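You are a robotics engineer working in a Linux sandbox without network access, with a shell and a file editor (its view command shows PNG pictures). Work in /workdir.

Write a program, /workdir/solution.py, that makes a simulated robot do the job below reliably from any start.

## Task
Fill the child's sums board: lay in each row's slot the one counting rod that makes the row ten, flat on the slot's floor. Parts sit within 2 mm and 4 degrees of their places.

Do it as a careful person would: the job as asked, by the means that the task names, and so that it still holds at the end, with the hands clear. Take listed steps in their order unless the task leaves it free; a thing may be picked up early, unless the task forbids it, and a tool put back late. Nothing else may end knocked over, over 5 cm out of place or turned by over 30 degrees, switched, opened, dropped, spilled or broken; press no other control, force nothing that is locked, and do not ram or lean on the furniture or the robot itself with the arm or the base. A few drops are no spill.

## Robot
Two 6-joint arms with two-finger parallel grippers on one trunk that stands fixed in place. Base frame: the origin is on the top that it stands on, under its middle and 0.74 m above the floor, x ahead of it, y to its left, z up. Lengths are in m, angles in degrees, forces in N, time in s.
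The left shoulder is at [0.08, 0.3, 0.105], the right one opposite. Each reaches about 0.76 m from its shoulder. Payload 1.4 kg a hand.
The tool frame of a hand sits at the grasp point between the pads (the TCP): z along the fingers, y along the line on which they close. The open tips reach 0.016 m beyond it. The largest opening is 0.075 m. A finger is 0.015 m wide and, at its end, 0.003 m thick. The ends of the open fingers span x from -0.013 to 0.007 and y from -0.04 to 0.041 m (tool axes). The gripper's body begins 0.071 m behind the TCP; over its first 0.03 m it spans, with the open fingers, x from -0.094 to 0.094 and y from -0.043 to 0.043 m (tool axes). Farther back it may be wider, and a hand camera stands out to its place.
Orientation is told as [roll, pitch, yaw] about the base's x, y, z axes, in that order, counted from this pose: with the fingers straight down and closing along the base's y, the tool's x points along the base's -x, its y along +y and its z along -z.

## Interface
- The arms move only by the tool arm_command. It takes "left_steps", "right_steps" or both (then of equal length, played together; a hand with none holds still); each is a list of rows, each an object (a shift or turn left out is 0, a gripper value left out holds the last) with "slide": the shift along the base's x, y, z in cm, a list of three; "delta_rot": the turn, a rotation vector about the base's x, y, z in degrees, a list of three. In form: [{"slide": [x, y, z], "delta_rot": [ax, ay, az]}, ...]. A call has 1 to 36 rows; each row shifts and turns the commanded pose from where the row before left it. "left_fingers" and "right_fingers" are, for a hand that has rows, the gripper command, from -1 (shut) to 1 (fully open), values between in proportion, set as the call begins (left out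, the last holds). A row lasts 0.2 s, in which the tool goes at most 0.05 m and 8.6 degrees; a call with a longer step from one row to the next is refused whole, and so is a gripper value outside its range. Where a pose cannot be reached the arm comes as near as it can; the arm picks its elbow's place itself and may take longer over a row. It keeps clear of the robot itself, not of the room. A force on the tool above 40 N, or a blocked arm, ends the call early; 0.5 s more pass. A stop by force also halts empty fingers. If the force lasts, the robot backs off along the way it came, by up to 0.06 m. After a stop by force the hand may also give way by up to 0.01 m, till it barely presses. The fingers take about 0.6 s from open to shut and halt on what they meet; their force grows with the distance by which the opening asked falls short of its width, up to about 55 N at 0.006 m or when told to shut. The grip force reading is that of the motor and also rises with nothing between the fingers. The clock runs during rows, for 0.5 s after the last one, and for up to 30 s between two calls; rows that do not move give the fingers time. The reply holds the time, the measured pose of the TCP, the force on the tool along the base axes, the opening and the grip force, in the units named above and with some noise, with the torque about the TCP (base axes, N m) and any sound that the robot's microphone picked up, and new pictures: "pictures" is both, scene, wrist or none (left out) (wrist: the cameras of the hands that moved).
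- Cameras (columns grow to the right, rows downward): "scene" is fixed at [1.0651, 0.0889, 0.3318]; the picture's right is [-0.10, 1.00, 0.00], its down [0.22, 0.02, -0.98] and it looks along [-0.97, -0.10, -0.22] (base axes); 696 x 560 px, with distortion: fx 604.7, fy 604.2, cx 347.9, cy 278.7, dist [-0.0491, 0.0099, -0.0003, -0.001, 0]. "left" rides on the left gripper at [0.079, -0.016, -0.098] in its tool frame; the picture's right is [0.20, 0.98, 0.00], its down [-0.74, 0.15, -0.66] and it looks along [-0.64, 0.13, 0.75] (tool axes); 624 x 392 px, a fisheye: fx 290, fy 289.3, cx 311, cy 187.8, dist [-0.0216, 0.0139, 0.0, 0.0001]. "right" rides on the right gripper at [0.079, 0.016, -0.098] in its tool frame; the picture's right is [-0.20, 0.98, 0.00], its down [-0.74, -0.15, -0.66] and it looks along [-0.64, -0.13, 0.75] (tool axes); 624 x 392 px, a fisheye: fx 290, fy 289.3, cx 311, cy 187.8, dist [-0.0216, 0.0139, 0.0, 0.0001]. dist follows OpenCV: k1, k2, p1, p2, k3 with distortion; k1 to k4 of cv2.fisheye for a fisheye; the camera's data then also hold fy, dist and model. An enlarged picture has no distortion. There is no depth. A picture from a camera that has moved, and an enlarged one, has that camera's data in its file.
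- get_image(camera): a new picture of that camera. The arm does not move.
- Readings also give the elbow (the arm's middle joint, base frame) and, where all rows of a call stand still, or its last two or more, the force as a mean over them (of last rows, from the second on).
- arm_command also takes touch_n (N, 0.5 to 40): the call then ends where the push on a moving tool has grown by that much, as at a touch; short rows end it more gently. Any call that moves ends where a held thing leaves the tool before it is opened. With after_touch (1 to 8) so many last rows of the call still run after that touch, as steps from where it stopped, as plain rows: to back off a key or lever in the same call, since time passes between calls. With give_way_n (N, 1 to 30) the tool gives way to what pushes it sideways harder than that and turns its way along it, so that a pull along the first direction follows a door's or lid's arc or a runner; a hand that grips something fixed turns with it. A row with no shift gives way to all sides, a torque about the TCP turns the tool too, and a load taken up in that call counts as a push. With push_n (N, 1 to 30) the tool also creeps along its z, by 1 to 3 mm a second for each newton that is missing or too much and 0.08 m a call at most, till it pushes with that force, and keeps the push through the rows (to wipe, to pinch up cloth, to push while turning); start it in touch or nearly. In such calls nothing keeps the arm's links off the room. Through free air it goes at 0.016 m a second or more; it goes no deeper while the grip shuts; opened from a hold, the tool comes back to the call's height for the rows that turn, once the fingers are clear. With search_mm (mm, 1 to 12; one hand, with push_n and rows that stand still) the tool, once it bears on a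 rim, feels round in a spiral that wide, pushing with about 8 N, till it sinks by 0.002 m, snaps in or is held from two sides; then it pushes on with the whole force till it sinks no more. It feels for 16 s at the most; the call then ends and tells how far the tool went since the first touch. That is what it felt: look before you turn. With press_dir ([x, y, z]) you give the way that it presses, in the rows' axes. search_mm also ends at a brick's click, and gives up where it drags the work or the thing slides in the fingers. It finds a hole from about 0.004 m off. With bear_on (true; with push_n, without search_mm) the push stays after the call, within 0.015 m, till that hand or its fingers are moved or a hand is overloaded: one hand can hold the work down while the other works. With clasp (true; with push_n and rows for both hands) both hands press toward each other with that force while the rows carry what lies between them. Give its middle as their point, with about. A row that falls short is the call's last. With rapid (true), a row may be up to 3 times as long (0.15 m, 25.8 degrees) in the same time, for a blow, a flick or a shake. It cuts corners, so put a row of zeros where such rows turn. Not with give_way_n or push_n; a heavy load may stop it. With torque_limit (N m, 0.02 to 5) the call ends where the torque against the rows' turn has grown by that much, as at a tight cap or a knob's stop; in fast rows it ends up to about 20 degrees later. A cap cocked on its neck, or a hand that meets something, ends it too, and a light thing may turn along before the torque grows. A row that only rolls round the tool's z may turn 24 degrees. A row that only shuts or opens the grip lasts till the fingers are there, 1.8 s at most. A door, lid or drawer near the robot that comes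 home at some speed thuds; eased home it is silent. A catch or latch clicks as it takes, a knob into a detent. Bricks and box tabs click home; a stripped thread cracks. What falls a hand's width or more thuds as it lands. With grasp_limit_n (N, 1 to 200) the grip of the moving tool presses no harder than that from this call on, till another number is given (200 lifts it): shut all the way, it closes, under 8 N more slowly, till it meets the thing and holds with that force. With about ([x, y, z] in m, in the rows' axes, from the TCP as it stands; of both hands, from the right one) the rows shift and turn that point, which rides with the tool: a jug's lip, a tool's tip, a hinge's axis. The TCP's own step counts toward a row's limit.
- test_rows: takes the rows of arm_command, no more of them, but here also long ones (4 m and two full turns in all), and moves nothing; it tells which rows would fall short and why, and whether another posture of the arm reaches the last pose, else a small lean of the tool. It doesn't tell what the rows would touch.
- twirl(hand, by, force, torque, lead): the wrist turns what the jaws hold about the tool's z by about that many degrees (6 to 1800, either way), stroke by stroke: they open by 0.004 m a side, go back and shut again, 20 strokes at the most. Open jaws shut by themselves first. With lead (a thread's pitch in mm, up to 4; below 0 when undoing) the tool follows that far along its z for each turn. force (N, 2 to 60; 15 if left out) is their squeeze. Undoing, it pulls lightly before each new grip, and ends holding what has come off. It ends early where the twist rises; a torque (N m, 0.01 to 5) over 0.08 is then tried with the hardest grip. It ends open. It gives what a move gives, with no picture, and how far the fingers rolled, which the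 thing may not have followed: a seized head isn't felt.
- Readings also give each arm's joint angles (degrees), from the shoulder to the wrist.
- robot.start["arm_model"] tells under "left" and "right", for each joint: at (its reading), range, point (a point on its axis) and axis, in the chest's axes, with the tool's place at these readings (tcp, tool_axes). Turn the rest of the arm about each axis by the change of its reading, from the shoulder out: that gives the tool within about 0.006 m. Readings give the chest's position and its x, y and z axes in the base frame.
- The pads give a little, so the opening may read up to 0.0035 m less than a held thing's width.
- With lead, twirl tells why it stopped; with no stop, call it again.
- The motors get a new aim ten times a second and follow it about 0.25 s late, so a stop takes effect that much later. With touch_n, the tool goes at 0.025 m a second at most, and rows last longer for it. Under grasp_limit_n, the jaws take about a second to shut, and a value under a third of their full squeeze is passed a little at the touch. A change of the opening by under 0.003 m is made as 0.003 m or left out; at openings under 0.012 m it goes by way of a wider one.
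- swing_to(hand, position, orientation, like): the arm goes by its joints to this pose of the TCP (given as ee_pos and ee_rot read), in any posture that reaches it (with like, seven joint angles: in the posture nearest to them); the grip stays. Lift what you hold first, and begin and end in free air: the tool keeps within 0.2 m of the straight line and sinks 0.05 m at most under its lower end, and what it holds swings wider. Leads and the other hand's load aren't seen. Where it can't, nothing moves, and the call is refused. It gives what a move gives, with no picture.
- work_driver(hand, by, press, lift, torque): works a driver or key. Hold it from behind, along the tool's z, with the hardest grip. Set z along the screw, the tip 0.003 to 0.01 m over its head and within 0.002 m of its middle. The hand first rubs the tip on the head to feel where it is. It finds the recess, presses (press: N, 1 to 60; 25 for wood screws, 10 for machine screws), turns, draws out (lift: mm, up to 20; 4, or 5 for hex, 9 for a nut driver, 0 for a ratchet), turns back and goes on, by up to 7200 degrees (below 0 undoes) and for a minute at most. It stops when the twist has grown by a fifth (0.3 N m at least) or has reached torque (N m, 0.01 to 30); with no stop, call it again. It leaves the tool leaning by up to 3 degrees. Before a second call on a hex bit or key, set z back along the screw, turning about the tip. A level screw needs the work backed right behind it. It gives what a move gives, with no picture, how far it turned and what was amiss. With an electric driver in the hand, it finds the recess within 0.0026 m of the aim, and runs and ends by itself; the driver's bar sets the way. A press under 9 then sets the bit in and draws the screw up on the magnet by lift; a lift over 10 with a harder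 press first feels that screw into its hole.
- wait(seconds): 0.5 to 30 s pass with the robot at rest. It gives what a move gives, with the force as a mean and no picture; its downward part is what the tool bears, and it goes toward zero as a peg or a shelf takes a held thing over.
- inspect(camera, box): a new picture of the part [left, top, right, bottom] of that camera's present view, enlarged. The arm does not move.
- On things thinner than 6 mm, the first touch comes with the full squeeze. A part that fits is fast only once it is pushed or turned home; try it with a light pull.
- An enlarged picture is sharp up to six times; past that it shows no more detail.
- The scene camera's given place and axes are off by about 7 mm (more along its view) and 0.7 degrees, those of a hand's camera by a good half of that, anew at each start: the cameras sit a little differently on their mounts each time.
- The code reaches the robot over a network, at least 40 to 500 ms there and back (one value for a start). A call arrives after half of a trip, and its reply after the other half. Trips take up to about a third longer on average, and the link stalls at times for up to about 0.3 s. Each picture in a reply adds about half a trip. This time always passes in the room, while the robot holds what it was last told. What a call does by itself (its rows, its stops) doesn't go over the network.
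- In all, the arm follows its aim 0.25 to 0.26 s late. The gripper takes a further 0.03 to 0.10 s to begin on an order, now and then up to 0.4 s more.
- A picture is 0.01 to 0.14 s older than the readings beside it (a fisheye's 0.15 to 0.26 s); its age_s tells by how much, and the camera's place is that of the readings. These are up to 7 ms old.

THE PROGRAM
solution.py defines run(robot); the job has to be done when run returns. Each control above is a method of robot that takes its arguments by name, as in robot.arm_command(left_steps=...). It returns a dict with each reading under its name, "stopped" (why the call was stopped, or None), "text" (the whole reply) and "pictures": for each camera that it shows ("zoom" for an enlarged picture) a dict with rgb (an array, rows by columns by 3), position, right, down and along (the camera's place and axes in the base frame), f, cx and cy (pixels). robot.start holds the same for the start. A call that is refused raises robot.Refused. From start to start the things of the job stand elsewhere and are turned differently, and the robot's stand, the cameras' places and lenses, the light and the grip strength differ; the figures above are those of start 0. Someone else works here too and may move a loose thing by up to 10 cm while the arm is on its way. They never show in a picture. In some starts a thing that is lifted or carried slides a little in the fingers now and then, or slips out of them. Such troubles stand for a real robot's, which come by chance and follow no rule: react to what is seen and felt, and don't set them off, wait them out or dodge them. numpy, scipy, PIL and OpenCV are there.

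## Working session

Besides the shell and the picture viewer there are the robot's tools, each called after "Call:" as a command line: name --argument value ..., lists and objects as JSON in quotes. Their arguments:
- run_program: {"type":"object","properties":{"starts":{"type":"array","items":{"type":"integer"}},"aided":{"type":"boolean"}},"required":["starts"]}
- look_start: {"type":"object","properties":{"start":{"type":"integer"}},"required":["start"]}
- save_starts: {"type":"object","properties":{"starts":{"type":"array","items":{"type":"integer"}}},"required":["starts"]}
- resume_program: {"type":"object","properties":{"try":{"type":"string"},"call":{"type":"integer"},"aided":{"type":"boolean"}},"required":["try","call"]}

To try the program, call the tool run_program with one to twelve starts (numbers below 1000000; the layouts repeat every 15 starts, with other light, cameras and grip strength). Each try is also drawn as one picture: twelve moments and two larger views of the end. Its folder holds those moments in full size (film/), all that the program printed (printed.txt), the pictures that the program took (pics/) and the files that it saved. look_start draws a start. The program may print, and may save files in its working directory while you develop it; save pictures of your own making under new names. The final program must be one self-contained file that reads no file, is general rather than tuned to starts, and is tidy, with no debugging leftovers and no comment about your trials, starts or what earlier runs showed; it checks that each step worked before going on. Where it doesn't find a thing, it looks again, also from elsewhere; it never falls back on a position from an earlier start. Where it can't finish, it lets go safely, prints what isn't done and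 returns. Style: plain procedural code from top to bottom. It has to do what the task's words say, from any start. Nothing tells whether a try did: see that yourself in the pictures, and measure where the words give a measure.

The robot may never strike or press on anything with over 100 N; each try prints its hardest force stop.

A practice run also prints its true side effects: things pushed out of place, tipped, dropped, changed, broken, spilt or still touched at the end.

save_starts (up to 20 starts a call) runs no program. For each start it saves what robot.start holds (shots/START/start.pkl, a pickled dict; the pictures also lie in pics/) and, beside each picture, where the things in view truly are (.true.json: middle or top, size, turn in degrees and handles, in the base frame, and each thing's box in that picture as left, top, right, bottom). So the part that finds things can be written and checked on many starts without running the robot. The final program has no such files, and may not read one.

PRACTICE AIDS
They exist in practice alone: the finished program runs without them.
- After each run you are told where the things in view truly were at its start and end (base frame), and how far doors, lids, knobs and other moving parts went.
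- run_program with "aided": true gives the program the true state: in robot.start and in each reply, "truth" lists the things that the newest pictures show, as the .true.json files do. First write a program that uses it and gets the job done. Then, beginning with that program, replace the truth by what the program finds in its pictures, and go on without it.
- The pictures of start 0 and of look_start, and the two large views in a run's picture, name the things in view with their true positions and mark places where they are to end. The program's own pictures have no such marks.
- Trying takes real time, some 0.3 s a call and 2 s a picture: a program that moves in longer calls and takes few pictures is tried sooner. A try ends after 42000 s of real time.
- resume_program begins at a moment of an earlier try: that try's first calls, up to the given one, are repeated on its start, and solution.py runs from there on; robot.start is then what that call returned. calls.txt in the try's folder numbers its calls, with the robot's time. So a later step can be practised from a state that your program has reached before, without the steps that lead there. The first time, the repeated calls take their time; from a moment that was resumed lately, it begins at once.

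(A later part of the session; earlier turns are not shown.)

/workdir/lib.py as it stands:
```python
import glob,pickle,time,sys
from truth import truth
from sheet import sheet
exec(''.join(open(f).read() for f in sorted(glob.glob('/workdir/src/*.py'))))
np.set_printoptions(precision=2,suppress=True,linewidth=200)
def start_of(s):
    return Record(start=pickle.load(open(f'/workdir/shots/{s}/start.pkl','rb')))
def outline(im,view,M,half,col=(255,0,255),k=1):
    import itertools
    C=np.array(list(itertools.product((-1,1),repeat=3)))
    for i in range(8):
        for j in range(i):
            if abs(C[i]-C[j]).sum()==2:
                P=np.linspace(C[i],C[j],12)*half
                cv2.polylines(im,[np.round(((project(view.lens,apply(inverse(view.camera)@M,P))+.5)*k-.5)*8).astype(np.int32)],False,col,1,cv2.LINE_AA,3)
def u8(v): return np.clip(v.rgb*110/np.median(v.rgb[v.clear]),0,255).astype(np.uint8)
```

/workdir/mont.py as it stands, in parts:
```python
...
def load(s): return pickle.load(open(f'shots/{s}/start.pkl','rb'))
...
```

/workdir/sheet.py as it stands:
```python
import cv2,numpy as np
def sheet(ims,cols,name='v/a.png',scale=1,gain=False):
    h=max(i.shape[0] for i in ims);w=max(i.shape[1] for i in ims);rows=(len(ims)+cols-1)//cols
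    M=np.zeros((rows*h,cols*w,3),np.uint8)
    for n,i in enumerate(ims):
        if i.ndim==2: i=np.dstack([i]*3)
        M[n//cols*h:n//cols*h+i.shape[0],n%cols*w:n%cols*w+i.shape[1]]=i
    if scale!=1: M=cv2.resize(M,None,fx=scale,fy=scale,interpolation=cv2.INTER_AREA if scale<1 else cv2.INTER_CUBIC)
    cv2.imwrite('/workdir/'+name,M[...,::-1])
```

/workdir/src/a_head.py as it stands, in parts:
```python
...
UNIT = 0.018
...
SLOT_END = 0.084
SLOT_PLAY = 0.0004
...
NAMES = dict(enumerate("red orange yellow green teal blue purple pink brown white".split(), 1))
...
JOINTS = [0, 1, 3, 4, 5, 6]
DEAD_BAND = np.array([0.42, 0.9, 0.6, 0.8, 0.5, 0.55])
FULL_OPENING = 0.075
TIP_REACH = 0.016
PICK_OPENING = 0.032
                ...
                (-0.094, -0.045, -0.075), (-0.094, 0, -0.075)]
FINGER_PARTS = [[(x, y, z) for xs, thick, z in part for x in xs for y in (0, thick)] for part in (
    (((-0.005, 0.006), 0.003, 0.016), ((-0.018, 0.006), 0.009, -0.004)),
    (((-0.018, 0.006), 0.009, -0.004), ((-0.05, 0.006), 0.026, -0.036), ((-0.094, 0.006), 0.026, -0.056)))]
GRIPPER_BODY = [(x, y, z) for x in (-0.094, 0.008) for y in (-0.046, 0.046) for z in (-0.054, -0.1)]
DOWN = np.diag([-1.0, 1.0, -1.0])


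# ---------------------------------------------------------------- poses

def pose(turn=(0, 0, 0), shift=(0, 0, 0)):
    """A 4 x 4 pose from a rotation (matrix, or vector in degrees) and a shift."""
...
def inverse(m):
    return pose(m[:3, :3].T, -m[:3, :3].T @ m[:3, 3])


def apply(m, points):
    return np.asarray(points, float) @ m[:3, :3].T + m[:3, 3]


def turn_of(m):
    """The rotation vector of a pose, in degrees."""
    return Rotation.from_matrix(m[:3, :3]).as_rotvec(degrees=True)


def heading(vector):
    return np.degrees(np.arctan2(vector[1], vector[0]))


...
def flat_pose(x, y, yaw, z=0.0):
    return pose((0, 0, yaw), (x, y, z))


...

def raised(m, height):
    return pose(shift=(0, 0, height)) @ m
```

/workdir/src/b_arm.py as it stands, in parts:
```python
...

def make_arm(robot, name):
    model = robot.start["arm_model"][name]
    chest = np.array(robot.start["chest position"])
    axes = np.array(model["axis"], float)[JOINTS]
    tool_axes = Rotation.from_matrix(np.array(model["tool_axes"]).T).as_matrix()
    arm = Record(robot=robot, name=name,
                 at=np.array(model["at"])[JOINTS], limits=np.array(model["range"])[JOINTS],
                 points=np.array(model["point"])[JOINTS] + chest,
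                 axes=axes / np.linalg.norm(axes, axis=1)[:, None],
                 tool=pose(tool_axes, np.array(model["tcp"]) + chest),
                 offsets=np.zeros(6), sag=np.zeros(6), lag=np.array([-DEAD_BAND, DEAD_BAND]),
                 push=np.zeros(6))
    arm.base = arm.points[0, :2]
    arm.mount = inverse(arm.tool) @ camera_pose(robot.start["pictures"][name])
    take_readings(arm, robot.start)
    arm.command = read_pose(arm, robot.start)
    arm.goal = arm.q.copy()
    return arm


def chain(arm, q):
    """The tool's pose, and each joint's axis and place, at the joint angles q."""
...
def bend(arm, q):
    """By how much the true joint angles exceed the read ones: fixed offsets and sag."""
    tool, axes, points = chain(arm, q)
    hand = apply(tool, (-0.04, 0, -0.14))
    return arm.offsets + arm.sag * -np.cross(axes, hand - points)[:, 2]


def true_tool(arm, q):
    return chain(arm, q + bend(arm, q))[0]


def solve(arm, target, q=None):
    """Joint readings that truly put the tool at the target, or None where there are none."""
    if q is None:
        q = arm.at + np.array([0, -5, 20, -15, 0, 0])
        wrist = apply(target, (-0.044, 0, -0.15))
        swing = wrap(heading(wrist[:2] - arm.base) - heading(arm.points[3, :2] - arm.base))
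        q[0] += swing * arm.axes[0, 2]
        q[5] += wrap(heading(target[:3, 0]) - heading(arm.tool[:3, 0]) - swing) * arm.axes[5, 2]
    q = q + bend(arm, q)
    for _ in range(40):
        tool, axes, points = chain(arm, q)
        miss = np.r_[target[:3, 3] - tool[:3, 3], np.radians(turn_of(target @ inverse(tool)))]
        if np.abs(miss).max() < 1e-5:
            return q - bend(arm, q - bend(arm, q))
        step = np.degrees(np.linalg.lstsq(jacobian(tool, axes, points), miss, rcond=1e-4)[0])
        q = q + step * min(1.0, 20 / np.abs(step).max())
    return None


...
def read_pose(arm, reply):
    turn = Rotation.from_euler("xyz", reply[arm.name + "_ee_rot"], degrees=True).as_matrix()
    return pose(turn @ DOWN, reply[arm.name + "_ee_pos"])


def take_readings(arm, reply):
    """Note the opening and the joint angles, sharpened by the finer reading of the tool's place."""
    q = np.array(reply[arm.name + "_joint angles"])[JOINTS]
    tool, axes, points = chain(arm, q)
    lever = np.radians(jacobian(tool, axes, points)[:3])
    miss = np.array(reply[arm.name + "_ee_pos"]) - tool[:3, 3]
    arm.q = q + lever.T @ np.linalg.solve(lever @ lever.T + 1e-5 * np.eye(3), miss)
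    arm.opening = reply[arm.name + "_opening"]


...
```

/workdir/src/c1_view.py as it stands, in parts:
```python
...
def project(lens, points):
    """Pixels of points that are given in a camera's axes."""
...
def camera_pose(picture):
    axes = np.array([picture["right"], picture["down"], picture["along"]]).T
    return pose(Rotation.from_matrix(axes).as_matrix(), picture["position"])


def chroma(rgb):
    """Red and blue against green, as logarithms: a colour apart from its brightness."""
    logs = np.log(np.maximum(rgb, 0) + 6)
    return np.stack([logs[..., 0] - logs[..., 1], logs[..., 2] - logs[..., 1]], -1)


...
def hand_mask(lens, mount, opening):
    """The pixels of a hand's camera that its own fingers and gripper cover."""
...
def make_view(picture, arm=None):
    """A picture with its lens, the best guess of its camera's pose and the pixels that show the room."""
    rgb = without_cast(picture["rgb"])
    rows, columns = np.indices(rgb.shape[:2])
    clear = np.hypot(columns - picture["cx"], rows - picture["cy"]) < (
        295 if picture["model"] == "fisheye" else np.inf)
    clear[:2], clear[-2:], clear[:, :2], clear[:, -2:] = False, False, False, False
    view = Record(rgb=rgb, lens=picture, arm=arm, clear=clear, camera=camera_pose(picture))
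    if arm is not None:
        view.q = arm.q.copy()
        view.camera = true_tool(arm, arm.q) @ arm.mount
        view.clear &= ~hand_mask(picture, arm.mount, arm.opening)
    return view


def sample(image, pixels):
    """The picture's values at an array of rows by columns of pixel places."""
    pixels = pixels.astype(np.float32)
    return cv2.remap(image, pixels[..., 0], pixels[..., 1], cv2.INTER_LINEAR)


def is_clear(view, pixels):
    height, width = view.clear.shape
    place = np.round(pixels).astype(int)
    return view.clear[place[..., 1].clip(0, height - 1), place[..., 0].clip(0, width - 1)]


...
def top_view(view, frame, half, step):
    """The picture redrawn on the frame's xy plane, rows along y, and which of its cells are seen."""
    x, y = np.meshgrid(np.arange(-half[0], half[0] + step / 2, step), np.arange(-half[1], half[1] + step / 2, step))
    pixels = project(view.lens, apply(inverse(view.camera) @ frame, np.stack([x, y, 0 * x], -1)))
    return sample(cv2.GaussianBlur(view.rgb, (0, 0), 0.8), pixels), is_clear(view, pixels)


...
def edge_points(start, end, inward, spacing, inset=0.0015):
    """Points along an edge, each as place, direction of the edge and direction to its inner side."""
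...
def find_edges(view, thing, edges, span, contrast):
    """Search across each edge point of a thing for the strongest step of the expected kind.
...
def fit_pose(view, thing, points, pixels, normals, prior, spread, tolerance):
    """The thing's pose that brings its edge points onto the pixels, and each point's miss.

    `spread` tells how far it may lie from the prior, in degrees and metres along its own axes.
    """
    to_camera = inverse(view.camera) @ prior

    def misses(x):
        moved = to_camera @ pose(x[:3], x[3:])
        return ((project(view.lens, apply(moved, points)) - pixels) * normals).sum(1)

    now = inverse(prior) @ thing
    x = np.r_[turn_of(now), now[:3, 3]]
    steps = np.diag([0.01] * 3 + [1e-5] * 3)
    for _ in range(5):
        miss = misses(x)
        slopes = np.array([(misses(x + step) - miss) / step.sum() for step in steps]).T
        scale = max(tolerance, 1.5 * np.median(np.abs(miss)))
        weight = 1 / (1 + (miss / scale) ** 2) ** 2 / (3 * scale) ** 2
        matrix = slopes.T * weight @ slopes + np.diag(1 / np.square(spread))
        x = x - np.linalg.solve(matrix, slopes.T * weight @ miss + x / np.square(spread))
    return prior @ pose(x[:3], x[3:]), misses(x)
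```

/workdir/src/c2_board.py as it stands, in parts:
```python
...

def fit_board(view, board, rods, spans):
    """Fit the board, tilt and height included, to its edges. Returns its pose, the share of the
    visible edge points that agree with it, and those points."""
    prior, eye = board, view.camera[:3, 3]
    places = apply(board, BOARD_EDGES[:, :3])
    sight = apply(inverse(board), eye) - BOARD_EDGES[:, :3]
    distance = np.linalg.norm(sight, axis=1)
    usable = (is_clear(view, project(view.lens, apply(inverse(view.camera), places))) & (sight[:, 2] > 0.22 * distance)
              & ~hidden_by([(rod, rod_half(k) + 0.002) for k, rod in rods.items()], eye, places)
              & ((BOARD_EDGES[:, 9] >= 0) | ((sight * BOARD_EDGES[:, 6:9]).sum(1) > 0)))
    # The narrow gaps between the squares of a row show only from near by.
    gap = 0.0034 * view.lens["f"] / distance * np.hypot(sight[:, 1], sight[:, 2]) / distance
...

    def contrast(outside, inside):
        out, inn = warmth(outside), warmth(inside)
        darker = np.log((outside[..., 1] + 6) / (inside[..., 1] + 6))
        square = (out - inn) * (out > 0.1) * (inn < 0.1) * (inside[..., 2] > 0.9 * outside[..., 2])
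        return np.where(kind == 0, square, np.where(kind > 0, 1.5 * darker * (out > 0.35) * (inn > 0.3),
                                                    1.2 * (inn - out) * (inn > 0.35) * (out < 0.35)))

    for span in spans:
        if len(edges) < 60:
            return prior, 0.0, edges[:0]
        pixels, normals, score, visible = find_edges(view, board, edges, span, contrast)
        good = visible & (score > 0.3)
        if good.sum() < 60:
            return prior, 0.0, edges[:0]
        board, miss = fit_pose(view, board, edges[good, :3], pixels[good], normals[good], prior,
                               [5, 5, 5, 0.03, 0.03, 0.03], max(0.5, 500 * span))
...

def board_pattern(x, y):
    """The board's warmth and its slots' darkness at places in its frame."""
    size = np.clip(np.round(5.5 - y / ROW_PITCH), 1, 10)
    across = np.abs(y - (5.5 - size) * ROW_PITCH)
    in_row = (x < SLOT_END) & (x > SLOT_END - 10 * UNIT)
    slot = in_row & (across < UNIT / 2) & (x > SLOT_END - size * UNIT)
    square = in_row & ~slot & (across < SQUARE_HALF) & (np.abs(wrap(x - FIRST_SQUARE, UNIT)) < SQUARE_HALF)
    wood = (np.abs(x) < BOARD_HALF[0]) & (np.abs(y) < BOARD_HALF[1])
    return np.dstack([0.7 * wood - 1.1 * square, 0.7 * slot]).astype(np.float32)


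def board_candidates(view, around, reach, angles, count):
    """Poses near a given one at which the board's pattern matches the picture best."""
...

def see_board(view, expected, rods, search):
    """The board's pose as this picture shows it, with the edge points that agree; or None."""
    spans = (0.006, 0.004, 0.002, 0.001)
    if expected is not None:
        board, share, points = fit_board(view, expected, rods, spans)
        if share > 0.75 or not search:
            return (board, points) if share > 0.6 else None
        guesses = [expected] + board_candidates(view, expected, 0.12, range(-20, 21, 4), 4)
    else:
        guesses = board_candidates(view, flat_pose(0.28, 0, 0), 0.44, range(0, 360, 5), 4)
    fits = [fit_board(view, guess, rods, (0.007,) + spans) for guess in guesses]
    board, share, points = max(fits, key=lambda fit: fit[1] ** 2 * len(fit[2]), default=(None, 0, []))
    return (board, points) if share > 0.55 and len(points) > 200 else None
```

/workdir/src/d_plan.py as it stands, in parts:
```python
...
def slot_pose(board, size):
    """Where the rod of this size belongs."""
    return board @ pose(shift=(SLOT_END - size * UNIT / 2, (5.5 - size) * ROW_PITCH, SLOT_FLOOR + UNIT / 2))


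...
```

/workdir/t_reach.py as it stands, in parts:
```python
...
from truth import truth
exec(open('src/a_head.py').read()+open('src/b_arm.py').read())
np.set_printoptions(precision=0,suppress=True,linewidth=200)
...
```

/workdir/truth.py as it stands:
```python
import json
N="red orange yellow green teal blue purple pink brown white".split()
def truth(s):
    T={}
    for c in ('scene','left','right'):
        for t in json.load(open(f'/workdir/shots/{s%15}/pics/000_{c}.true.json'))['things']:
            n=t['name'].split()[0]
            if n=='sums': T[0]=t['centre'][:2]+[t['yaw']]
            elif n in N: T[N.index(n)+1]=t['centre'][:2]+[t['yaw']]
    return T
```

View /workdir/v/a.png

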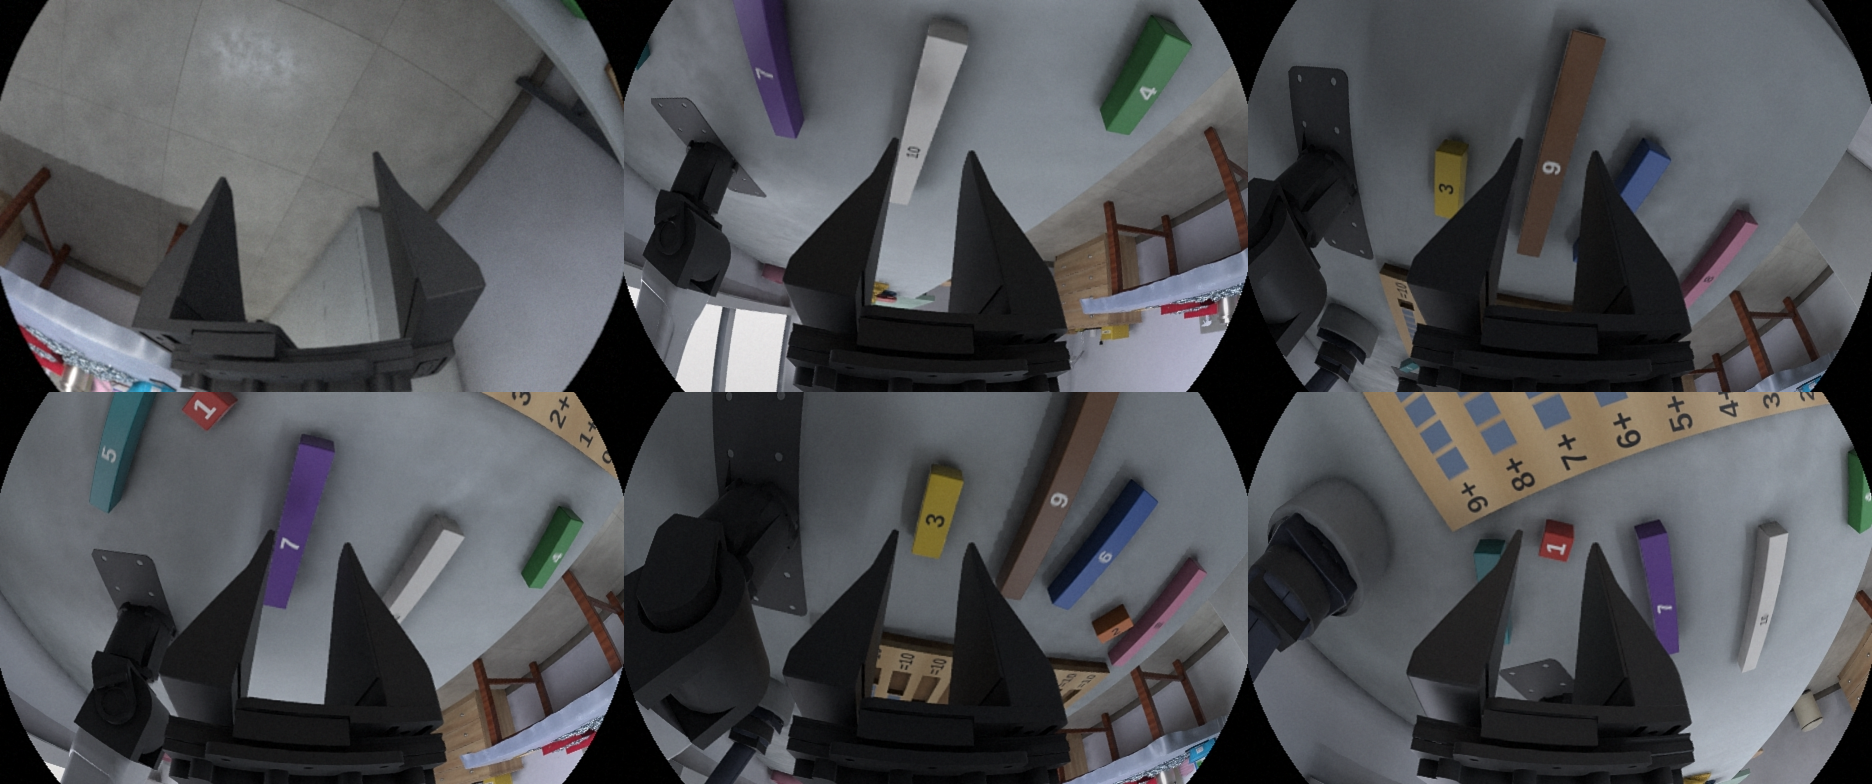

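```bash
cd /workdir && python - <<'E'
p='src/a_head.py';s=open(p).read()
s=s.replace("DEAD_BAND = np.array([0.42, 0.9, 0.6, 0.8, 0.5, 0.55])\n","DEAD_BAND = np.array([0.42, 0.9, 0.6, 0.8, 0.5, 0.55])\nBACKLASH = np.array([0.22, 0.1, 0.1, 0.1, 0.1, 0.1])\n")
a=s.index("FINGER_PARTS");b=s.index("DOWN =")
s=s[:a]+'''FINGER_PARTS = [[(x, y, z) for xs, thick, z in part for x in xs for y in (0, thick)] for part in (
    (((-0.0075, 0.006), 0.0025, 0.016), ((-0.026, 0.006), 0.0062, -0.009)),
    (((-0.026, 0.006), 0.0062, -0.009), ((-0.052, 0.006), 0.022, -0.044), ((-0.094, 0.006), 0.024, -0.062)))]
FINGER_LINES = (((-0.0105, 0.0003, 0.012), (-0.0353, 0.0003, -0.022), (1, 0, 0)),
                ((0.006, 0.0028, 0.014), (0.006, 0.0052, 0.0), (0, -1, 0)),
                ((0.006, 0.0065, -0.010), (0.006, 0.0129, -0.026), (0, -1, 0)),
                ((0.005, 0.0003, 0.016), (-0.003, 0.0003, 0.016), (0, 0, -1)))
GRIPPER_BODY = [(x, y, z) for x in (-0.094, 0.008) for y in (-0.046, 0.046) for z in (-0.062, -0.1)]
'''+s[b:]
open(p,'w').write(s)

p='src/b_arm.py';s=open(p).read()
s=s.replace("def make_arm(robot, name):\n",'''def make_arm(robot, name, errors):
    """An arm's geometry and state. Its errors are six joint offsets, the sag of three joints, the
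    tilt and shift of its stand, and the turn of its camera about the fingertips."""
''')
s=s.replace('''                 offsets=np.zeros(6), sag=np.zeros(6), lag=np.array([-DEAD_BAND, DEAD_BAND]),
                 push=np.zeros(6))''','''                 errors=errors, lag=np.outer((-1, 1), DEAD_BAND + BACKLASH), push=np.zeros(6),
                 q=np.array(robot.start[name + "_joint angles"])[JOINTS], finger_fits=[])''')
s=s.replace('''    arm.mount = inverse(arm.tool) @ camera_pose(robot.start["pictures"][name])
''','''    arm.mount = inverse(read_pose(arm, robot.start)) @ camera_pose(robot.start["pictures"][name])
''')
s=s.replace('''    return arm.offsets + arm.sag * -np.cross(axes, hand - points)[:, 2]


def true_tool(arm, q):
    return chain(arm, q + bend(arm, q))[0]
''','''    return arm.errors[:6] - np.r_[0, arm.errors[6:9], 0, 0] * np.cross(axes, hand - points)[:, 2]


def stand_pose(arm):
    return pose((*arm.errors[9:11], 0), arm.errors[11:14])


def true_tool(arm, q):
    return stand_pose(arm) @ chain(arm, q + bend(arm, q))[0]


def true_mount(arm):
    return turned_about(arm.errors[14:17], (0, 0, TIP_REACH)) @ arm.mount
''')
s=s.replace('''    q = q + bend(arm, q)
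    for _''','''    q, target = q + bend(arm, q), inverse(stand_pose(arm)) @ target
    for _''')
s=s.replace('''    """Note the opening and the joint angles, sharpened by the finer reading of the tool's place."""''','''    """Note the opening and the joint angles behind their backlash, sharpened by the finer reading
    of the tool's place."""''')
s=s.replace('''    arm.q = q + lever.T @ np.linalg.solve(lever @ lever.T + 1e-5 * np.eye(3), miss)
''','''    q = q + lever.T @ np.linalg.solve(lever @ lever.T + 1e-5 * np.eye(3), miss)
    arm.q = np.clip(arm.q, q - BACKLASH, q + BACKLASH)
''')
open(p,'w').write(s)

p='src/a_head.py';s=open(p).read()
s=s.replace('''def raised(''','''def turned_about(turn, point):
    return pose(turn, point) @ pose(shift=-np.asarray(point, float))


def six_numbers(m):
    return np.r_[turn_of(m), m[:3, 3]]


def raised(''')
open(p,'w').write(s)

p='src/c1_view.py';s=open(p).read()
s=s.replace('''        view.camera = true_tool(arm, arm.q) @ arm.mount
        view.clear &= ~hand_mask(picture, arm.mount, arm.opening)
''','''        view.camera = true_tool(arm, arm.q) @ true_mount(arm)
        view.clear &= ~hand_mask(picture, true_mount(arm), arm.opening)
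''')
s=s.replace('''    """The thing's pose that brings its edge points onto the pixels, and each point's miss.

    `spread` tells how far it may lie from the prior, in degrees and metres along its own axes.
    """''','''    """The thing's pose that brings its edge points onto the pixels, each point's miss, and the
    pose's covariance. `spread` tells how far it may lie from the prior, in degrees and metres along
    its own axes."""''')
s=s.replace('''    now = inverse(prior) @ thing
    x = np.r_[turn_of(now), now[:3, 3]]
''','''    x = six_numbers(inverse(prior) @ thing)
''')
s=s.replace("    return prior @ pose(x[:3], x[3:]), misses(x)\n","    return prior @ pose(x[:3], x[3:]), misses(x), np.linalg.inv(matrix)\n")
s+='''def fit_fingers(arm, picture):
    """Correct the camera's place on the hand by where the picture shows the fully open fingers."""
    view = make_view(picture)
    view.camera = arm.mount
    edges = np.array([point for side in (-1, 1) for a, b, inward in FINGER_LINES for point in edge_points(
        *[(x, side * (arm.opening / 2 + y), z) for x, y, z in (a, b)], np.multiply(inward, (1, side, 1)), 0.0015, 0)])

    def contrast(outside, inside):
        return np.log((outside.mean(-1) + 10) / (inside.mean(-1) + 10)) * (np.ptp(inside, axis=-1) < 30)

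    hand = np.eye(4)
    for span in (0.008, 0.005, 0.003, 0.002, 0.001):
        pixels, normals, score, _ = find_edges(view, hand, edges, span, contrast)
        good = score > 0.2
        if good.mean() < 0.6:
            return
        hand, miss, _ = fit_pose(view, hand, edges[good, :3], pixels[good], normals[good], np.eye(4),
                                 [0.1] * 3 + [0.004] * 3, max(0.5, 500 * span))
    if (np.abs(miss) < 0.7).sum() > 0.75 * len(edges):
        arm.finger_fits.append(apply(inverse(hand), arm.mount[:3, 3]))
        arm.mount = pose(arm.mount[:3, :3], np.median(arm.finger_fits, axis=0))


'''
open(p,'w').write(s)
E
cat > t_f4.py <<'E'
from lib import *
for s in range(40):
    rb=start_of(s);line=''
    for h in('left','right'):
        a=make_arm(rb,h,np.zeros(17));m=a.mount.copy();fit_fingers(a,rb.start['pictures'][h])
        if s in(14,2,8,9,20,27):
            l=[l for l in pickle.load(open(f'runs/005_start{s}/log.pkl','rb')) if l[1]==h][0];fit_fingers(a,l[4]['pictures'][h])
        line+=f' {h} {[(1000*(f-m[:3,3])).round(1).tolist() for f in a.finger_fits]}'
    if s in(14,2,8,9,20,27) or '[]' in line: print(s,line,m[:3,3]*1000)
E
python t_f4.py
```

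```text
1  left [] right [[1.8, -1.3, 1.5]] [ 77.96  16.59 -97.81]
2  left [[-6.3, -0.7, -0.3], [-6.3, -0.8, -0.3]] right [] [ 78.14  16.42 -97.79]
3  left [] right [] [ 77.73  16.46 -97.46]
8  left [[1.3, -2.3, -2.5], [1.5, -2.4, -2.6]] right [[-1.9, 0.0, -5.7], [-1.8, 0.0, -5.8]] [ 78.39  16.69 -97.51]
9  left [[-3.3, 2.1, 4.9]] right [[0.4, 1.8, -0.9]] [ 77.99  16.59 -97.72]
14  left [[6.8, -4.0, -4.5], [7.0, -4.1, -5.0]] right [[2.5, 0.3, -0.5], [2.5, 0.3, -0.6]] [ 78.09  16.72 -97.54]
15  left [[0.6, -2.2, -1.9]] right [] [ 77.77  16.9  -97.74]
19  left [] right [[3.2, 1.2, -2.5]] [ 77.95  16.59 -97.83]
20  left [[-5.1, 1.9, 2.4], [-5.1, 1.9, 2.5]] right [[-1.8, -0.5, 2.8], [-1.8, -0.5, 2.8]] [ 77.97  16.59 -97.59]
23  left [] right [[3.4, -4.1, -1.1]] [ 77.99  16.69 -97.62]
27  left [[0.1, -3.6, -2.6], [0.1, -3.6, -2.7]] right [[-0.9, 2.9, 0.5], [-0.9, 2.9, 0.4]] [ 78.09  16.52 -97.62]
28  left [] right [[1.1, -2.1, -8.0]] [ 78.31  16.65 -97.31]
29  left [[-0.7, 0.5, -0.6]] right [] [ 78.3   16.52 -97.94]
30  left [] right [] [ 77.87  16.59 -97.74]
36  left [] right [[-2.2, 4.4, -0.9]] [ 78.02  16.69 -97.66]
```

```bash
cd /workdir && python - <<'E'
p='src/c2_board.py';s=open(p).read()
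a=s.index("def fit_board");b=s.index("    prior, eye = board")
s=s[:a]+'''def fit_board(view, board, rods, spans):
    """Fit the board, tilt and height included, to its edges. Returns its pose and covariance, the
    share of the visible edge points that agree with it, and a score; or None."""
'''+s[b:]
a=s.index("    for span in spans:");b=s.index("def board_pattern")
s=s[:a]+'''    if len(edges) < 80:
        return None
    for span in spans:
        pixels, normals, score, visible = find_edges(view, board, edges, span, contrast)
        good = visible & (score > 0.3)
        if good.sum() < 60:
            return None
        board, miss, doubt = fit_pose(view, board, edges[good, :3], pixels[good], normals[good], prior,
                                      [5, 5, 5, 0.03, 0.03, 0.03], max(0.5, 500 * span))
    good[good] = np.abs(miss) < 0.8
    weight = np.where(np.abs(edges[:, 4]) > 0.5, 3.0, 1.0) * visible
    share = weight[good].sum() / weight.sum()
    return Record(pose=board, doubt=doubt, share=share, score=share ** 2 * weight[good].sum())


'''+s[b:]
a=s.index("def see_board")
s=s[:a]+'''def see_board(view, expected, rods, search):
    """The fit of the board to this picture, or None. Without an expected pose it is sought all over
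    the table, and with `search` also near that pose."""
    spans = (0.005, 0.003, 0.002, 0.001)
    if expected is None:
        guesses = board_candidates(view, flat_pose(0.28, 0, 0), 0.44, range(0, 360, 5), 5)
    else:
        guesses = [expected] + (board_candidates(view, expected, 0.12, range(-32, 33, 4), 5) if search else [])
    fits = [fit_board(view, guess, rods, (0.007,) * search + spans) for guess in guesses]
    return max((fit for fit in fits if fit and fit.share > 0.62), key=lambda fit: fit.score, default=None)


# ---------------------------------------------------------------- calibrating on the board

ARM_SPREAD = [2, 2, 1.5, 2.5, 2, 2.5, 3, 4, 5, 0.5, 0.5, 0.003, 0.003, 0.002, 0.4, 0.4, 0.4]
BOARD_SPREAD = [0.1, 0.1, 30]


def calibrate(job, view, fit):
    """One step of an iterated Kalman filter over both arms' errors and the board's place.

    Returns False, and changes nothing, where the picture does not agree with what is known.
    """
    seen = inverse(view.camera) @ fit.pose
    first = 17 * job.arms.index(view.arm)
    before = job.state.copy()

    def miss():
        camera = true_tool(view.arm, view.q) @ true_mount(view.arm)
        return six_numbers(inverse(flat_pose(*job.state[34:])) @ camera @ seen)

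    for _ in range(3):
        now, slopes = miss(), np.zeros((6, 37))
        for i in [*range(first, first + 17), 34, 35, 36]:
            job.state[i] += 1e-4
            slopes[:, i] = (miss() - now) / 1e-4
            job.state[i] -= 1e-4
        joints = slopes[:, first:first + 6]
        noise = fit.doubt + 0.1 ** 2 * joints @ joints.T + np.diag(np.square([0.1] * 3 + [0.0004] * 3))
        expected = slopes @ job.doubt @ slopes.T + noise
        surprise = slopes @ (job.state - before) - now
        gain = job.doubt @ slopes.T @ np.linalg.inv(expected)
        job.state[:] = before + gain @ surprise
    if surprise @ np.linalg.solve(expected, surprise) > 60:
        job.state[:] = before
        return False
    job.doubt -= gain @ expected @ gain.T
    job.board = flat_pose(*job.state[34:])
    moved = true_tool(view.arm, view.q) @ true_mount(view.arm) @ inverse(view.camera)
    view.camera, fit.pose = moved @ view.camera, moved @ fit.pose
    return True


def forget_board(job, guess):
    """Start the board's place anew from a rough pose."""
    job.state[34:] = guess[0, 3], guess[1, 3], heading(guess[:3, 0])
    job.doubt[34:], job.doubt[:, 34:] = 0, 0
    job.doubt[34:, 34:] = np.diag(np.square(BOARD_SPREAD))
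    job.board = flat_pose(*job.state[34:])


def make_job(robot):
    state = np.zeros(37)
    arms = [make_arm(robot, "left", state[:17]), make_arm(robot, "right", state[17:34])]
    for arm in arms:
        arm.errors[6:9] = 1.0, 0.0, 6.0
        fit_fingers(arm, robot.start["pictures"][arm.name])
    return Record(robot=robot, arms=arms, state=state, doubt=np.diag(np.square(ARM_SPREAD * 2 + BOARD_SPREAD)),
                  board=None, rods={}, posts=[(np.zeros(2), 0.015)] + [(arm.base, 0.04) for arm in arms])


'''
open(p,'w').write(s)
E
sed -i 's/0.75 \* len(edges)/0.68 * len(edges)/' src/c1_view.py
cat > t_ekf.py <<'E'
from lib import *
import lib
VS={}
for s in(14,2,8,9,20,27):
    L=pickle.load(open(f'runs/005_start{s}/log.pkl','rb'));rb=start_of(s);T=truth(s);B=flat_pose(*T[0]);job=make_job(rb)
    A={a.name:a for a in job.arms};line='';t=time.time();S=[];V=[]
    for i,(tag,h,q,qg,r) in enumerate(L):
        a=A[h];take_readings(a,r)
        if tag==('survey',0): fit_fingers(a,r['pictures'][h])
        v=make_view(r['pictures'][h],a);V.append((tag,v,r))
        if i<6:
            S.append((v,see_board(v,None,{},True)))
            if i==5:
                S=sorted([x for x in S if x[1]],key=lambda x:-x[1].score);forget_board(job,S[0][1].pose)
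                for v,f in S: line+=f' [{f.share:.2f}/{f.score:.0f} {calibrate(job,v,f)}]'
                for _,v,_ in V: v.camera=true_tool(v.arm,v.q)@true_mount(v.arm)
            continue
        f=see_board(v,job.board,{},False)
        if f is None: line+=f' {tag[0][:2]}{tag[1]}:-';continue
        c=slot_pose(np.eye(4),tag[1])[:3,3];d=(apply(inverse(job.board)@f.pose,c)-c)*1000
        line+=f' {tag[0][:2]}{tag[1]}{h[0]}:{f.share:.2f}/{np.linalg.norm(d):.1f}'+('' if calibrate(job,v,f) else '!!')
    print(s,round(time.time()-t),line,'\n  ',six_numbers(inverse(B)@job.board)[2:5]*[1,1000,1000],job.state[:17])
    for _,v,_ in V: v.arm=v.arm.name
    VS[s]=(job.board,V)
pickle.dump(VS,open('views.pkl','wb'))
E
python t_ekf.py
```

```text
14 7  [0.96/1597 True] [0.96/1397 True] [0.90/895 True] [0.94/692 True] [0.86/549 True] [1.00/393 True] ro10:- sl10r:0.89/2.4 ro9l:0.90/5.6 sl9l:0.74/3.5 ro8:- sl8l:0.75/0.6 ro7:- sl7r:0.96/1.0 ro6l:0.62/2.8 sl6l:0.88/0.6 ro5l:0.98/2.5 sl5l:0.91/0.9 ro4r:0.90/4.0 sl4r:0.99/1.6 ro3l:0.90/1.5 sl3l:0.95/0.6 ro2l:0.67/0.2 sl2l:0.95/1.1 ro1r:0.89/1.8 sl1r:1.00/1.2 
   [ 0.01 -2.27  9.16] [-0.38 -0.21 -0.18  1.52 -1.81 -3.97  1.41  0.63 10.3   0.08 -0.58 -0.   -0.   -0.   -0.21  0.08  0.04]
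2 7  [0.94/1450 True] [0.90/1138 True] [0.94/1099 True] [0.87/813 True] [0.86/273 True] [0.89/157 True] ro10:- sl10l:0.78/2.8 ro9:- sl9l:0.92/0.6 ro8l:0.90/1.2 sl8l:0.87/1.3 ro7l:0.91/0.5 sl7l:0.97/0.7 ro6:- sl6l:0.97/0.5 ro5:- sl5l:0.98/0.9 ro4:- sl4l:0.99/0.5 ro3:- sl3l:0.99/0.6 ro2:- sl2l:0.99/0.7 ro1l:0.89/0.8 sl1l:1.00/0.3 
   [-0.21 -5.46 -0.43] [ 0.74 -0.27  0.07  0.44  0.82  1.    1.14  0.01  9.27 -0.07 -0.43  0.   -0.   -0.    0.08 -0.51 -0.06]
8 7  [0.94/1422 True] [0.92/1136 True] [0.91/947 True] [0.90/939 True] [0.87/256 True] [0.97/195 True] ro10:- sl10l:0.69/1.4 ro9:- sl9l:0.88/1.0 ro8l:0.68/10.8!! sl8l:0.84/1.9 ro7l:0.91/1.3 sl7l:0.94/1.1 ro6:- sl6l:0.96/1.4 ro5:- sl5l:0.98/0.8 ro4:- sl4l:0.99/1.1 ro3:- sl3l:0.99/0.6 ro2:- sl2l:1.00/1.4 ro1l:0.84/2.2 sl1l:1.00/0.9 
   [ -2.28   1.59 -16.46] [ 2.09  0.12 -0.84 -3.42 -0.53 -1.81  0.9  -0.49 10.78 -0.05 -0.45 -0.    0.   -0.    0.3   0.01 -0.07]
9 7  [0.96/1278 True] [0.95/1159 True] [0.91/949 True] [0.93/918 True] [0.89/440 True] [0.92/111 True] ro10:- sl10l:0.71/2.4 ro9:- sl9l:0.92/1.7 ro8:- sl8l:0.94/0.3 ro7:- sl7l:0.86/1.6 ro6:- sl6l:0.97/0.5 ro5:- sl5l:0.93/1.3 ro4:- sl4l:0.96/1.1 ro3l:1.00/3.2 sl3l:0.99/1.4 ro2:- sl2l:1.00/1.2 ro1:- sl1l:0.87/0.6 
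   [ -2.08  -6.96 -10.47] [ 2.19 -0.28  0.14 -3.75 -0.8  -1.01  1.27 -0.35  7.51  0.15 -0.75 -0.    0.   -0.   -0.37  0.27 -0.11]
20 7  [0.94/1285 True] [0.94/973 True] [0.91/937 True] [0.88/600 True] [0.96/574 True] [0.93/273 True] ro10:- sl10l:0.71/3.0 ro9:- sl9l:0.88/1.8 ro8l:0.67/1.3 sl8l:0.88/1.0 ro7:- sl7l:0.89/1.3 ro6:- sl6l:0.95/0.7 ro5:- sl5l:0.97/1.2 ro4r:0.88/6.0 sl4r:0.97/1.6 ro3:- sl3l:0.99/0.9 ro2:- sl2l:1.00/1.7 ro1l:0.99/2.0 sl1l:0.97/1.1 
   [1.07 3.68 5.36] [-1.35 -0.01  0.19  2.48 -0.54  1.88  1.32 -0.24  8.62 -0.15 -0.69  0.    0.   -0.   -0.16 -0.03 -0.1 ]
27 7  [0.94/1349 True] [0.94/1160 True] [0.95/941 True] [0.92/831 True] [1.00/429 True] [0.98/391 True] ro10:- sl10r:0.91/1.5 ro9l:0.98/3.5 sl9l:0.79/3.1 ro8:- sl8l:0.82/0.9 ro7:- sl7r:0.95/0.4 ro6l:0.64/3.8 sl6l:0.89/0.8 ro5l:0.88/1.6 sl5l:0.95/1.1 ro4r:0.82/3.8 sl4r:0.98/0.5 ro3l:0.90/2.4 sl3l:0.97/0.3 ro2l:0.77/0.5 sl2l:0.97/1.2 ro1r:0.85/2.7 sl1r:0.99/0.3 
   [0.26 4.48 3.59] [-0.41  0.29 -0.06  1.78  1.08 -2.77  1.25 -0.79 10.67 -0.31 -0.84  0.   -0.   -0.    0.21  0.18 -0.14]
```

```bash
cd /workdir && sed -i 's/arm.errors\[6:9\] = 1.0, 0.0, 6.0/arm.errors[6:11] = 1.0, 0.0, 9.0, 0.0, -0.6/' src/c2_board.py && cat > t_depth.py <<'E'
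from lib import *
VS=pickle.load(open('views.pkl','rb'));ims=[]
for s in(20,27,9):
  B,V=VS[s]
  for tag,v,r in V:
    if tag[0]=='slot' and tag[1] in(6,4):
        f=see_board(v,B,{},False);b=f.pose;k=tag[1];eye=apply(inverse(b),v.camera[:3,3])
        for kk in (k,k+1):
            x=SLOT_END+SLOT_PLAY if eye[0]<SLOT_END-k*UNIT/2 else SLOT_END-kk*UNIT-SLOT_PLAY
            F=b@pose(np.array([[0,0,-1],[1,0,0],[0,-1,0.]]),(x,(5.5-kk)*.03,.010))
            v2=Record(**vars(v));v2.rgb=u8(v).astype(np.float32)
            rgb,_=top_view(v2,F,(.014,.012),.0001);im=np.clip(rgb*1.5,0,255).astype(np.uint8)
            for z in(16,8,6,4): im[int((22-z)*10),::8]=(255,0,255)
            ims.append(im)
sheet(ims,6)
E
python t_depth.py
cat > t_col.py <<'E'
from lib import *
VS=pickle.load(open('views.pkl','rb'));C={k:[] for k in range(1,11)};tab=[]
for s,(B,V) in VS.items():
    T=truth(s);W=B@inverse(flat_pose(*T[0]))
    for tag,v,r in V:
        if tag[0]=='slot': continue
        for k in NAMES:
            M=W@flat_pose(*T[k],UNIT/2);xs=np.linspace(-1,1,9)*(k*UNIT/2-.004)
            P=project(v.lens,apply(inverse(v.camera)@M,[(x,y,.009) for x in xs for y in(-.003,.003)]));ok=is_clear(v,P)
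            if ok.sum()>12 and np.linalg.norm(M[:3,3]-v.camera[:3,3])<.3:
                c=np.median(sample(v.rgb,P[None,ok])[0],0)
                Q=project(v.lens,apply(inverse(v.camera)@M,[(x,y,-.009) for x in xs for y in(-.03,.03)]));o=is_clear(v,Q)
                t=np.percentile(sample(v.rgb,Q[None,o])[0],70,axis=0) if o.sum()>3 else c*np.nan
                C[k].append(np.r_[chroma(c),np.log(c.max()/t[1]),c]);tab.append(chroma(t))
for k in C: c=np.array(C[k]);print(k,NAMES[k],len(c),np.nanmedian(c,0),np.nanpercentile(c[:,:3],5,axis=0),np.nanpercentile(c[:,:3],95,axis=0))
print(np.nanpercentile(tab,[5,50,95],axis=0))
E
python t_col.py
```

```text
1 red 18 [  0.61  -0.04   0.16 137.62  68.8   64.63] [ 0.39 -0.06  0.04] [ 0.77 -0.02  0.26]
2 orange 20 [  0.54  -0.51   0.28 135.61  73.6   39.13] [ 0.4  -0.79 -0.01] [ 0.59 -0.29  0.35]
3 yellow 23 [  0.17  -0.99   0.24 113.17  93.37  33.86] [ 0.14 -1.12  0.15] [ 0.18 -0.71  0.34]
4 green 16 [ -0.45  -0.45  -0.07  68.02 113.73  70.55] [-0.65 -0.6  -0.18] [-0.28 -0.3  -0.03]
5 teal 12 [-0.67  0.03 -0.17 42.17 90.41 93.16] [-0.83  0.   -0.43] [-0.13  0.04  0.01]
6 blue 26 [ -0.34   0.49   0.09  41.05  59.93 104.73] [-0.48  0.35  0.03] [-0.17  0.56  0.23]
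7 purple 18 [ 0.3   0.57 -0.07 75.87 55.76 99.34] [ 0.18  0.4  -0.12] [0.35 0.65 0.02]
8 pink 19 [  0.41   0.15   0.26 146.46  94.87 110.6 ] [0.36 0.13 0.16] [0.46 0.18 0.32]
9 brown 22 [ 0.28 -0.21 -0.21 71.75 52.66 42.22] [ 0.24 -0.3  -0.32] [ 0.33 -0.11 -0.07]
10 white 15 [  0.03  -0.03   0.29 175.05 169.82 164.34] [ 0.02 -0.04  0.18] [ 0.04 -0.02  0.35]
[[-0.03 -0.02]
 [-0.01  0.  ]
 [ 0.09  0.05]]
```

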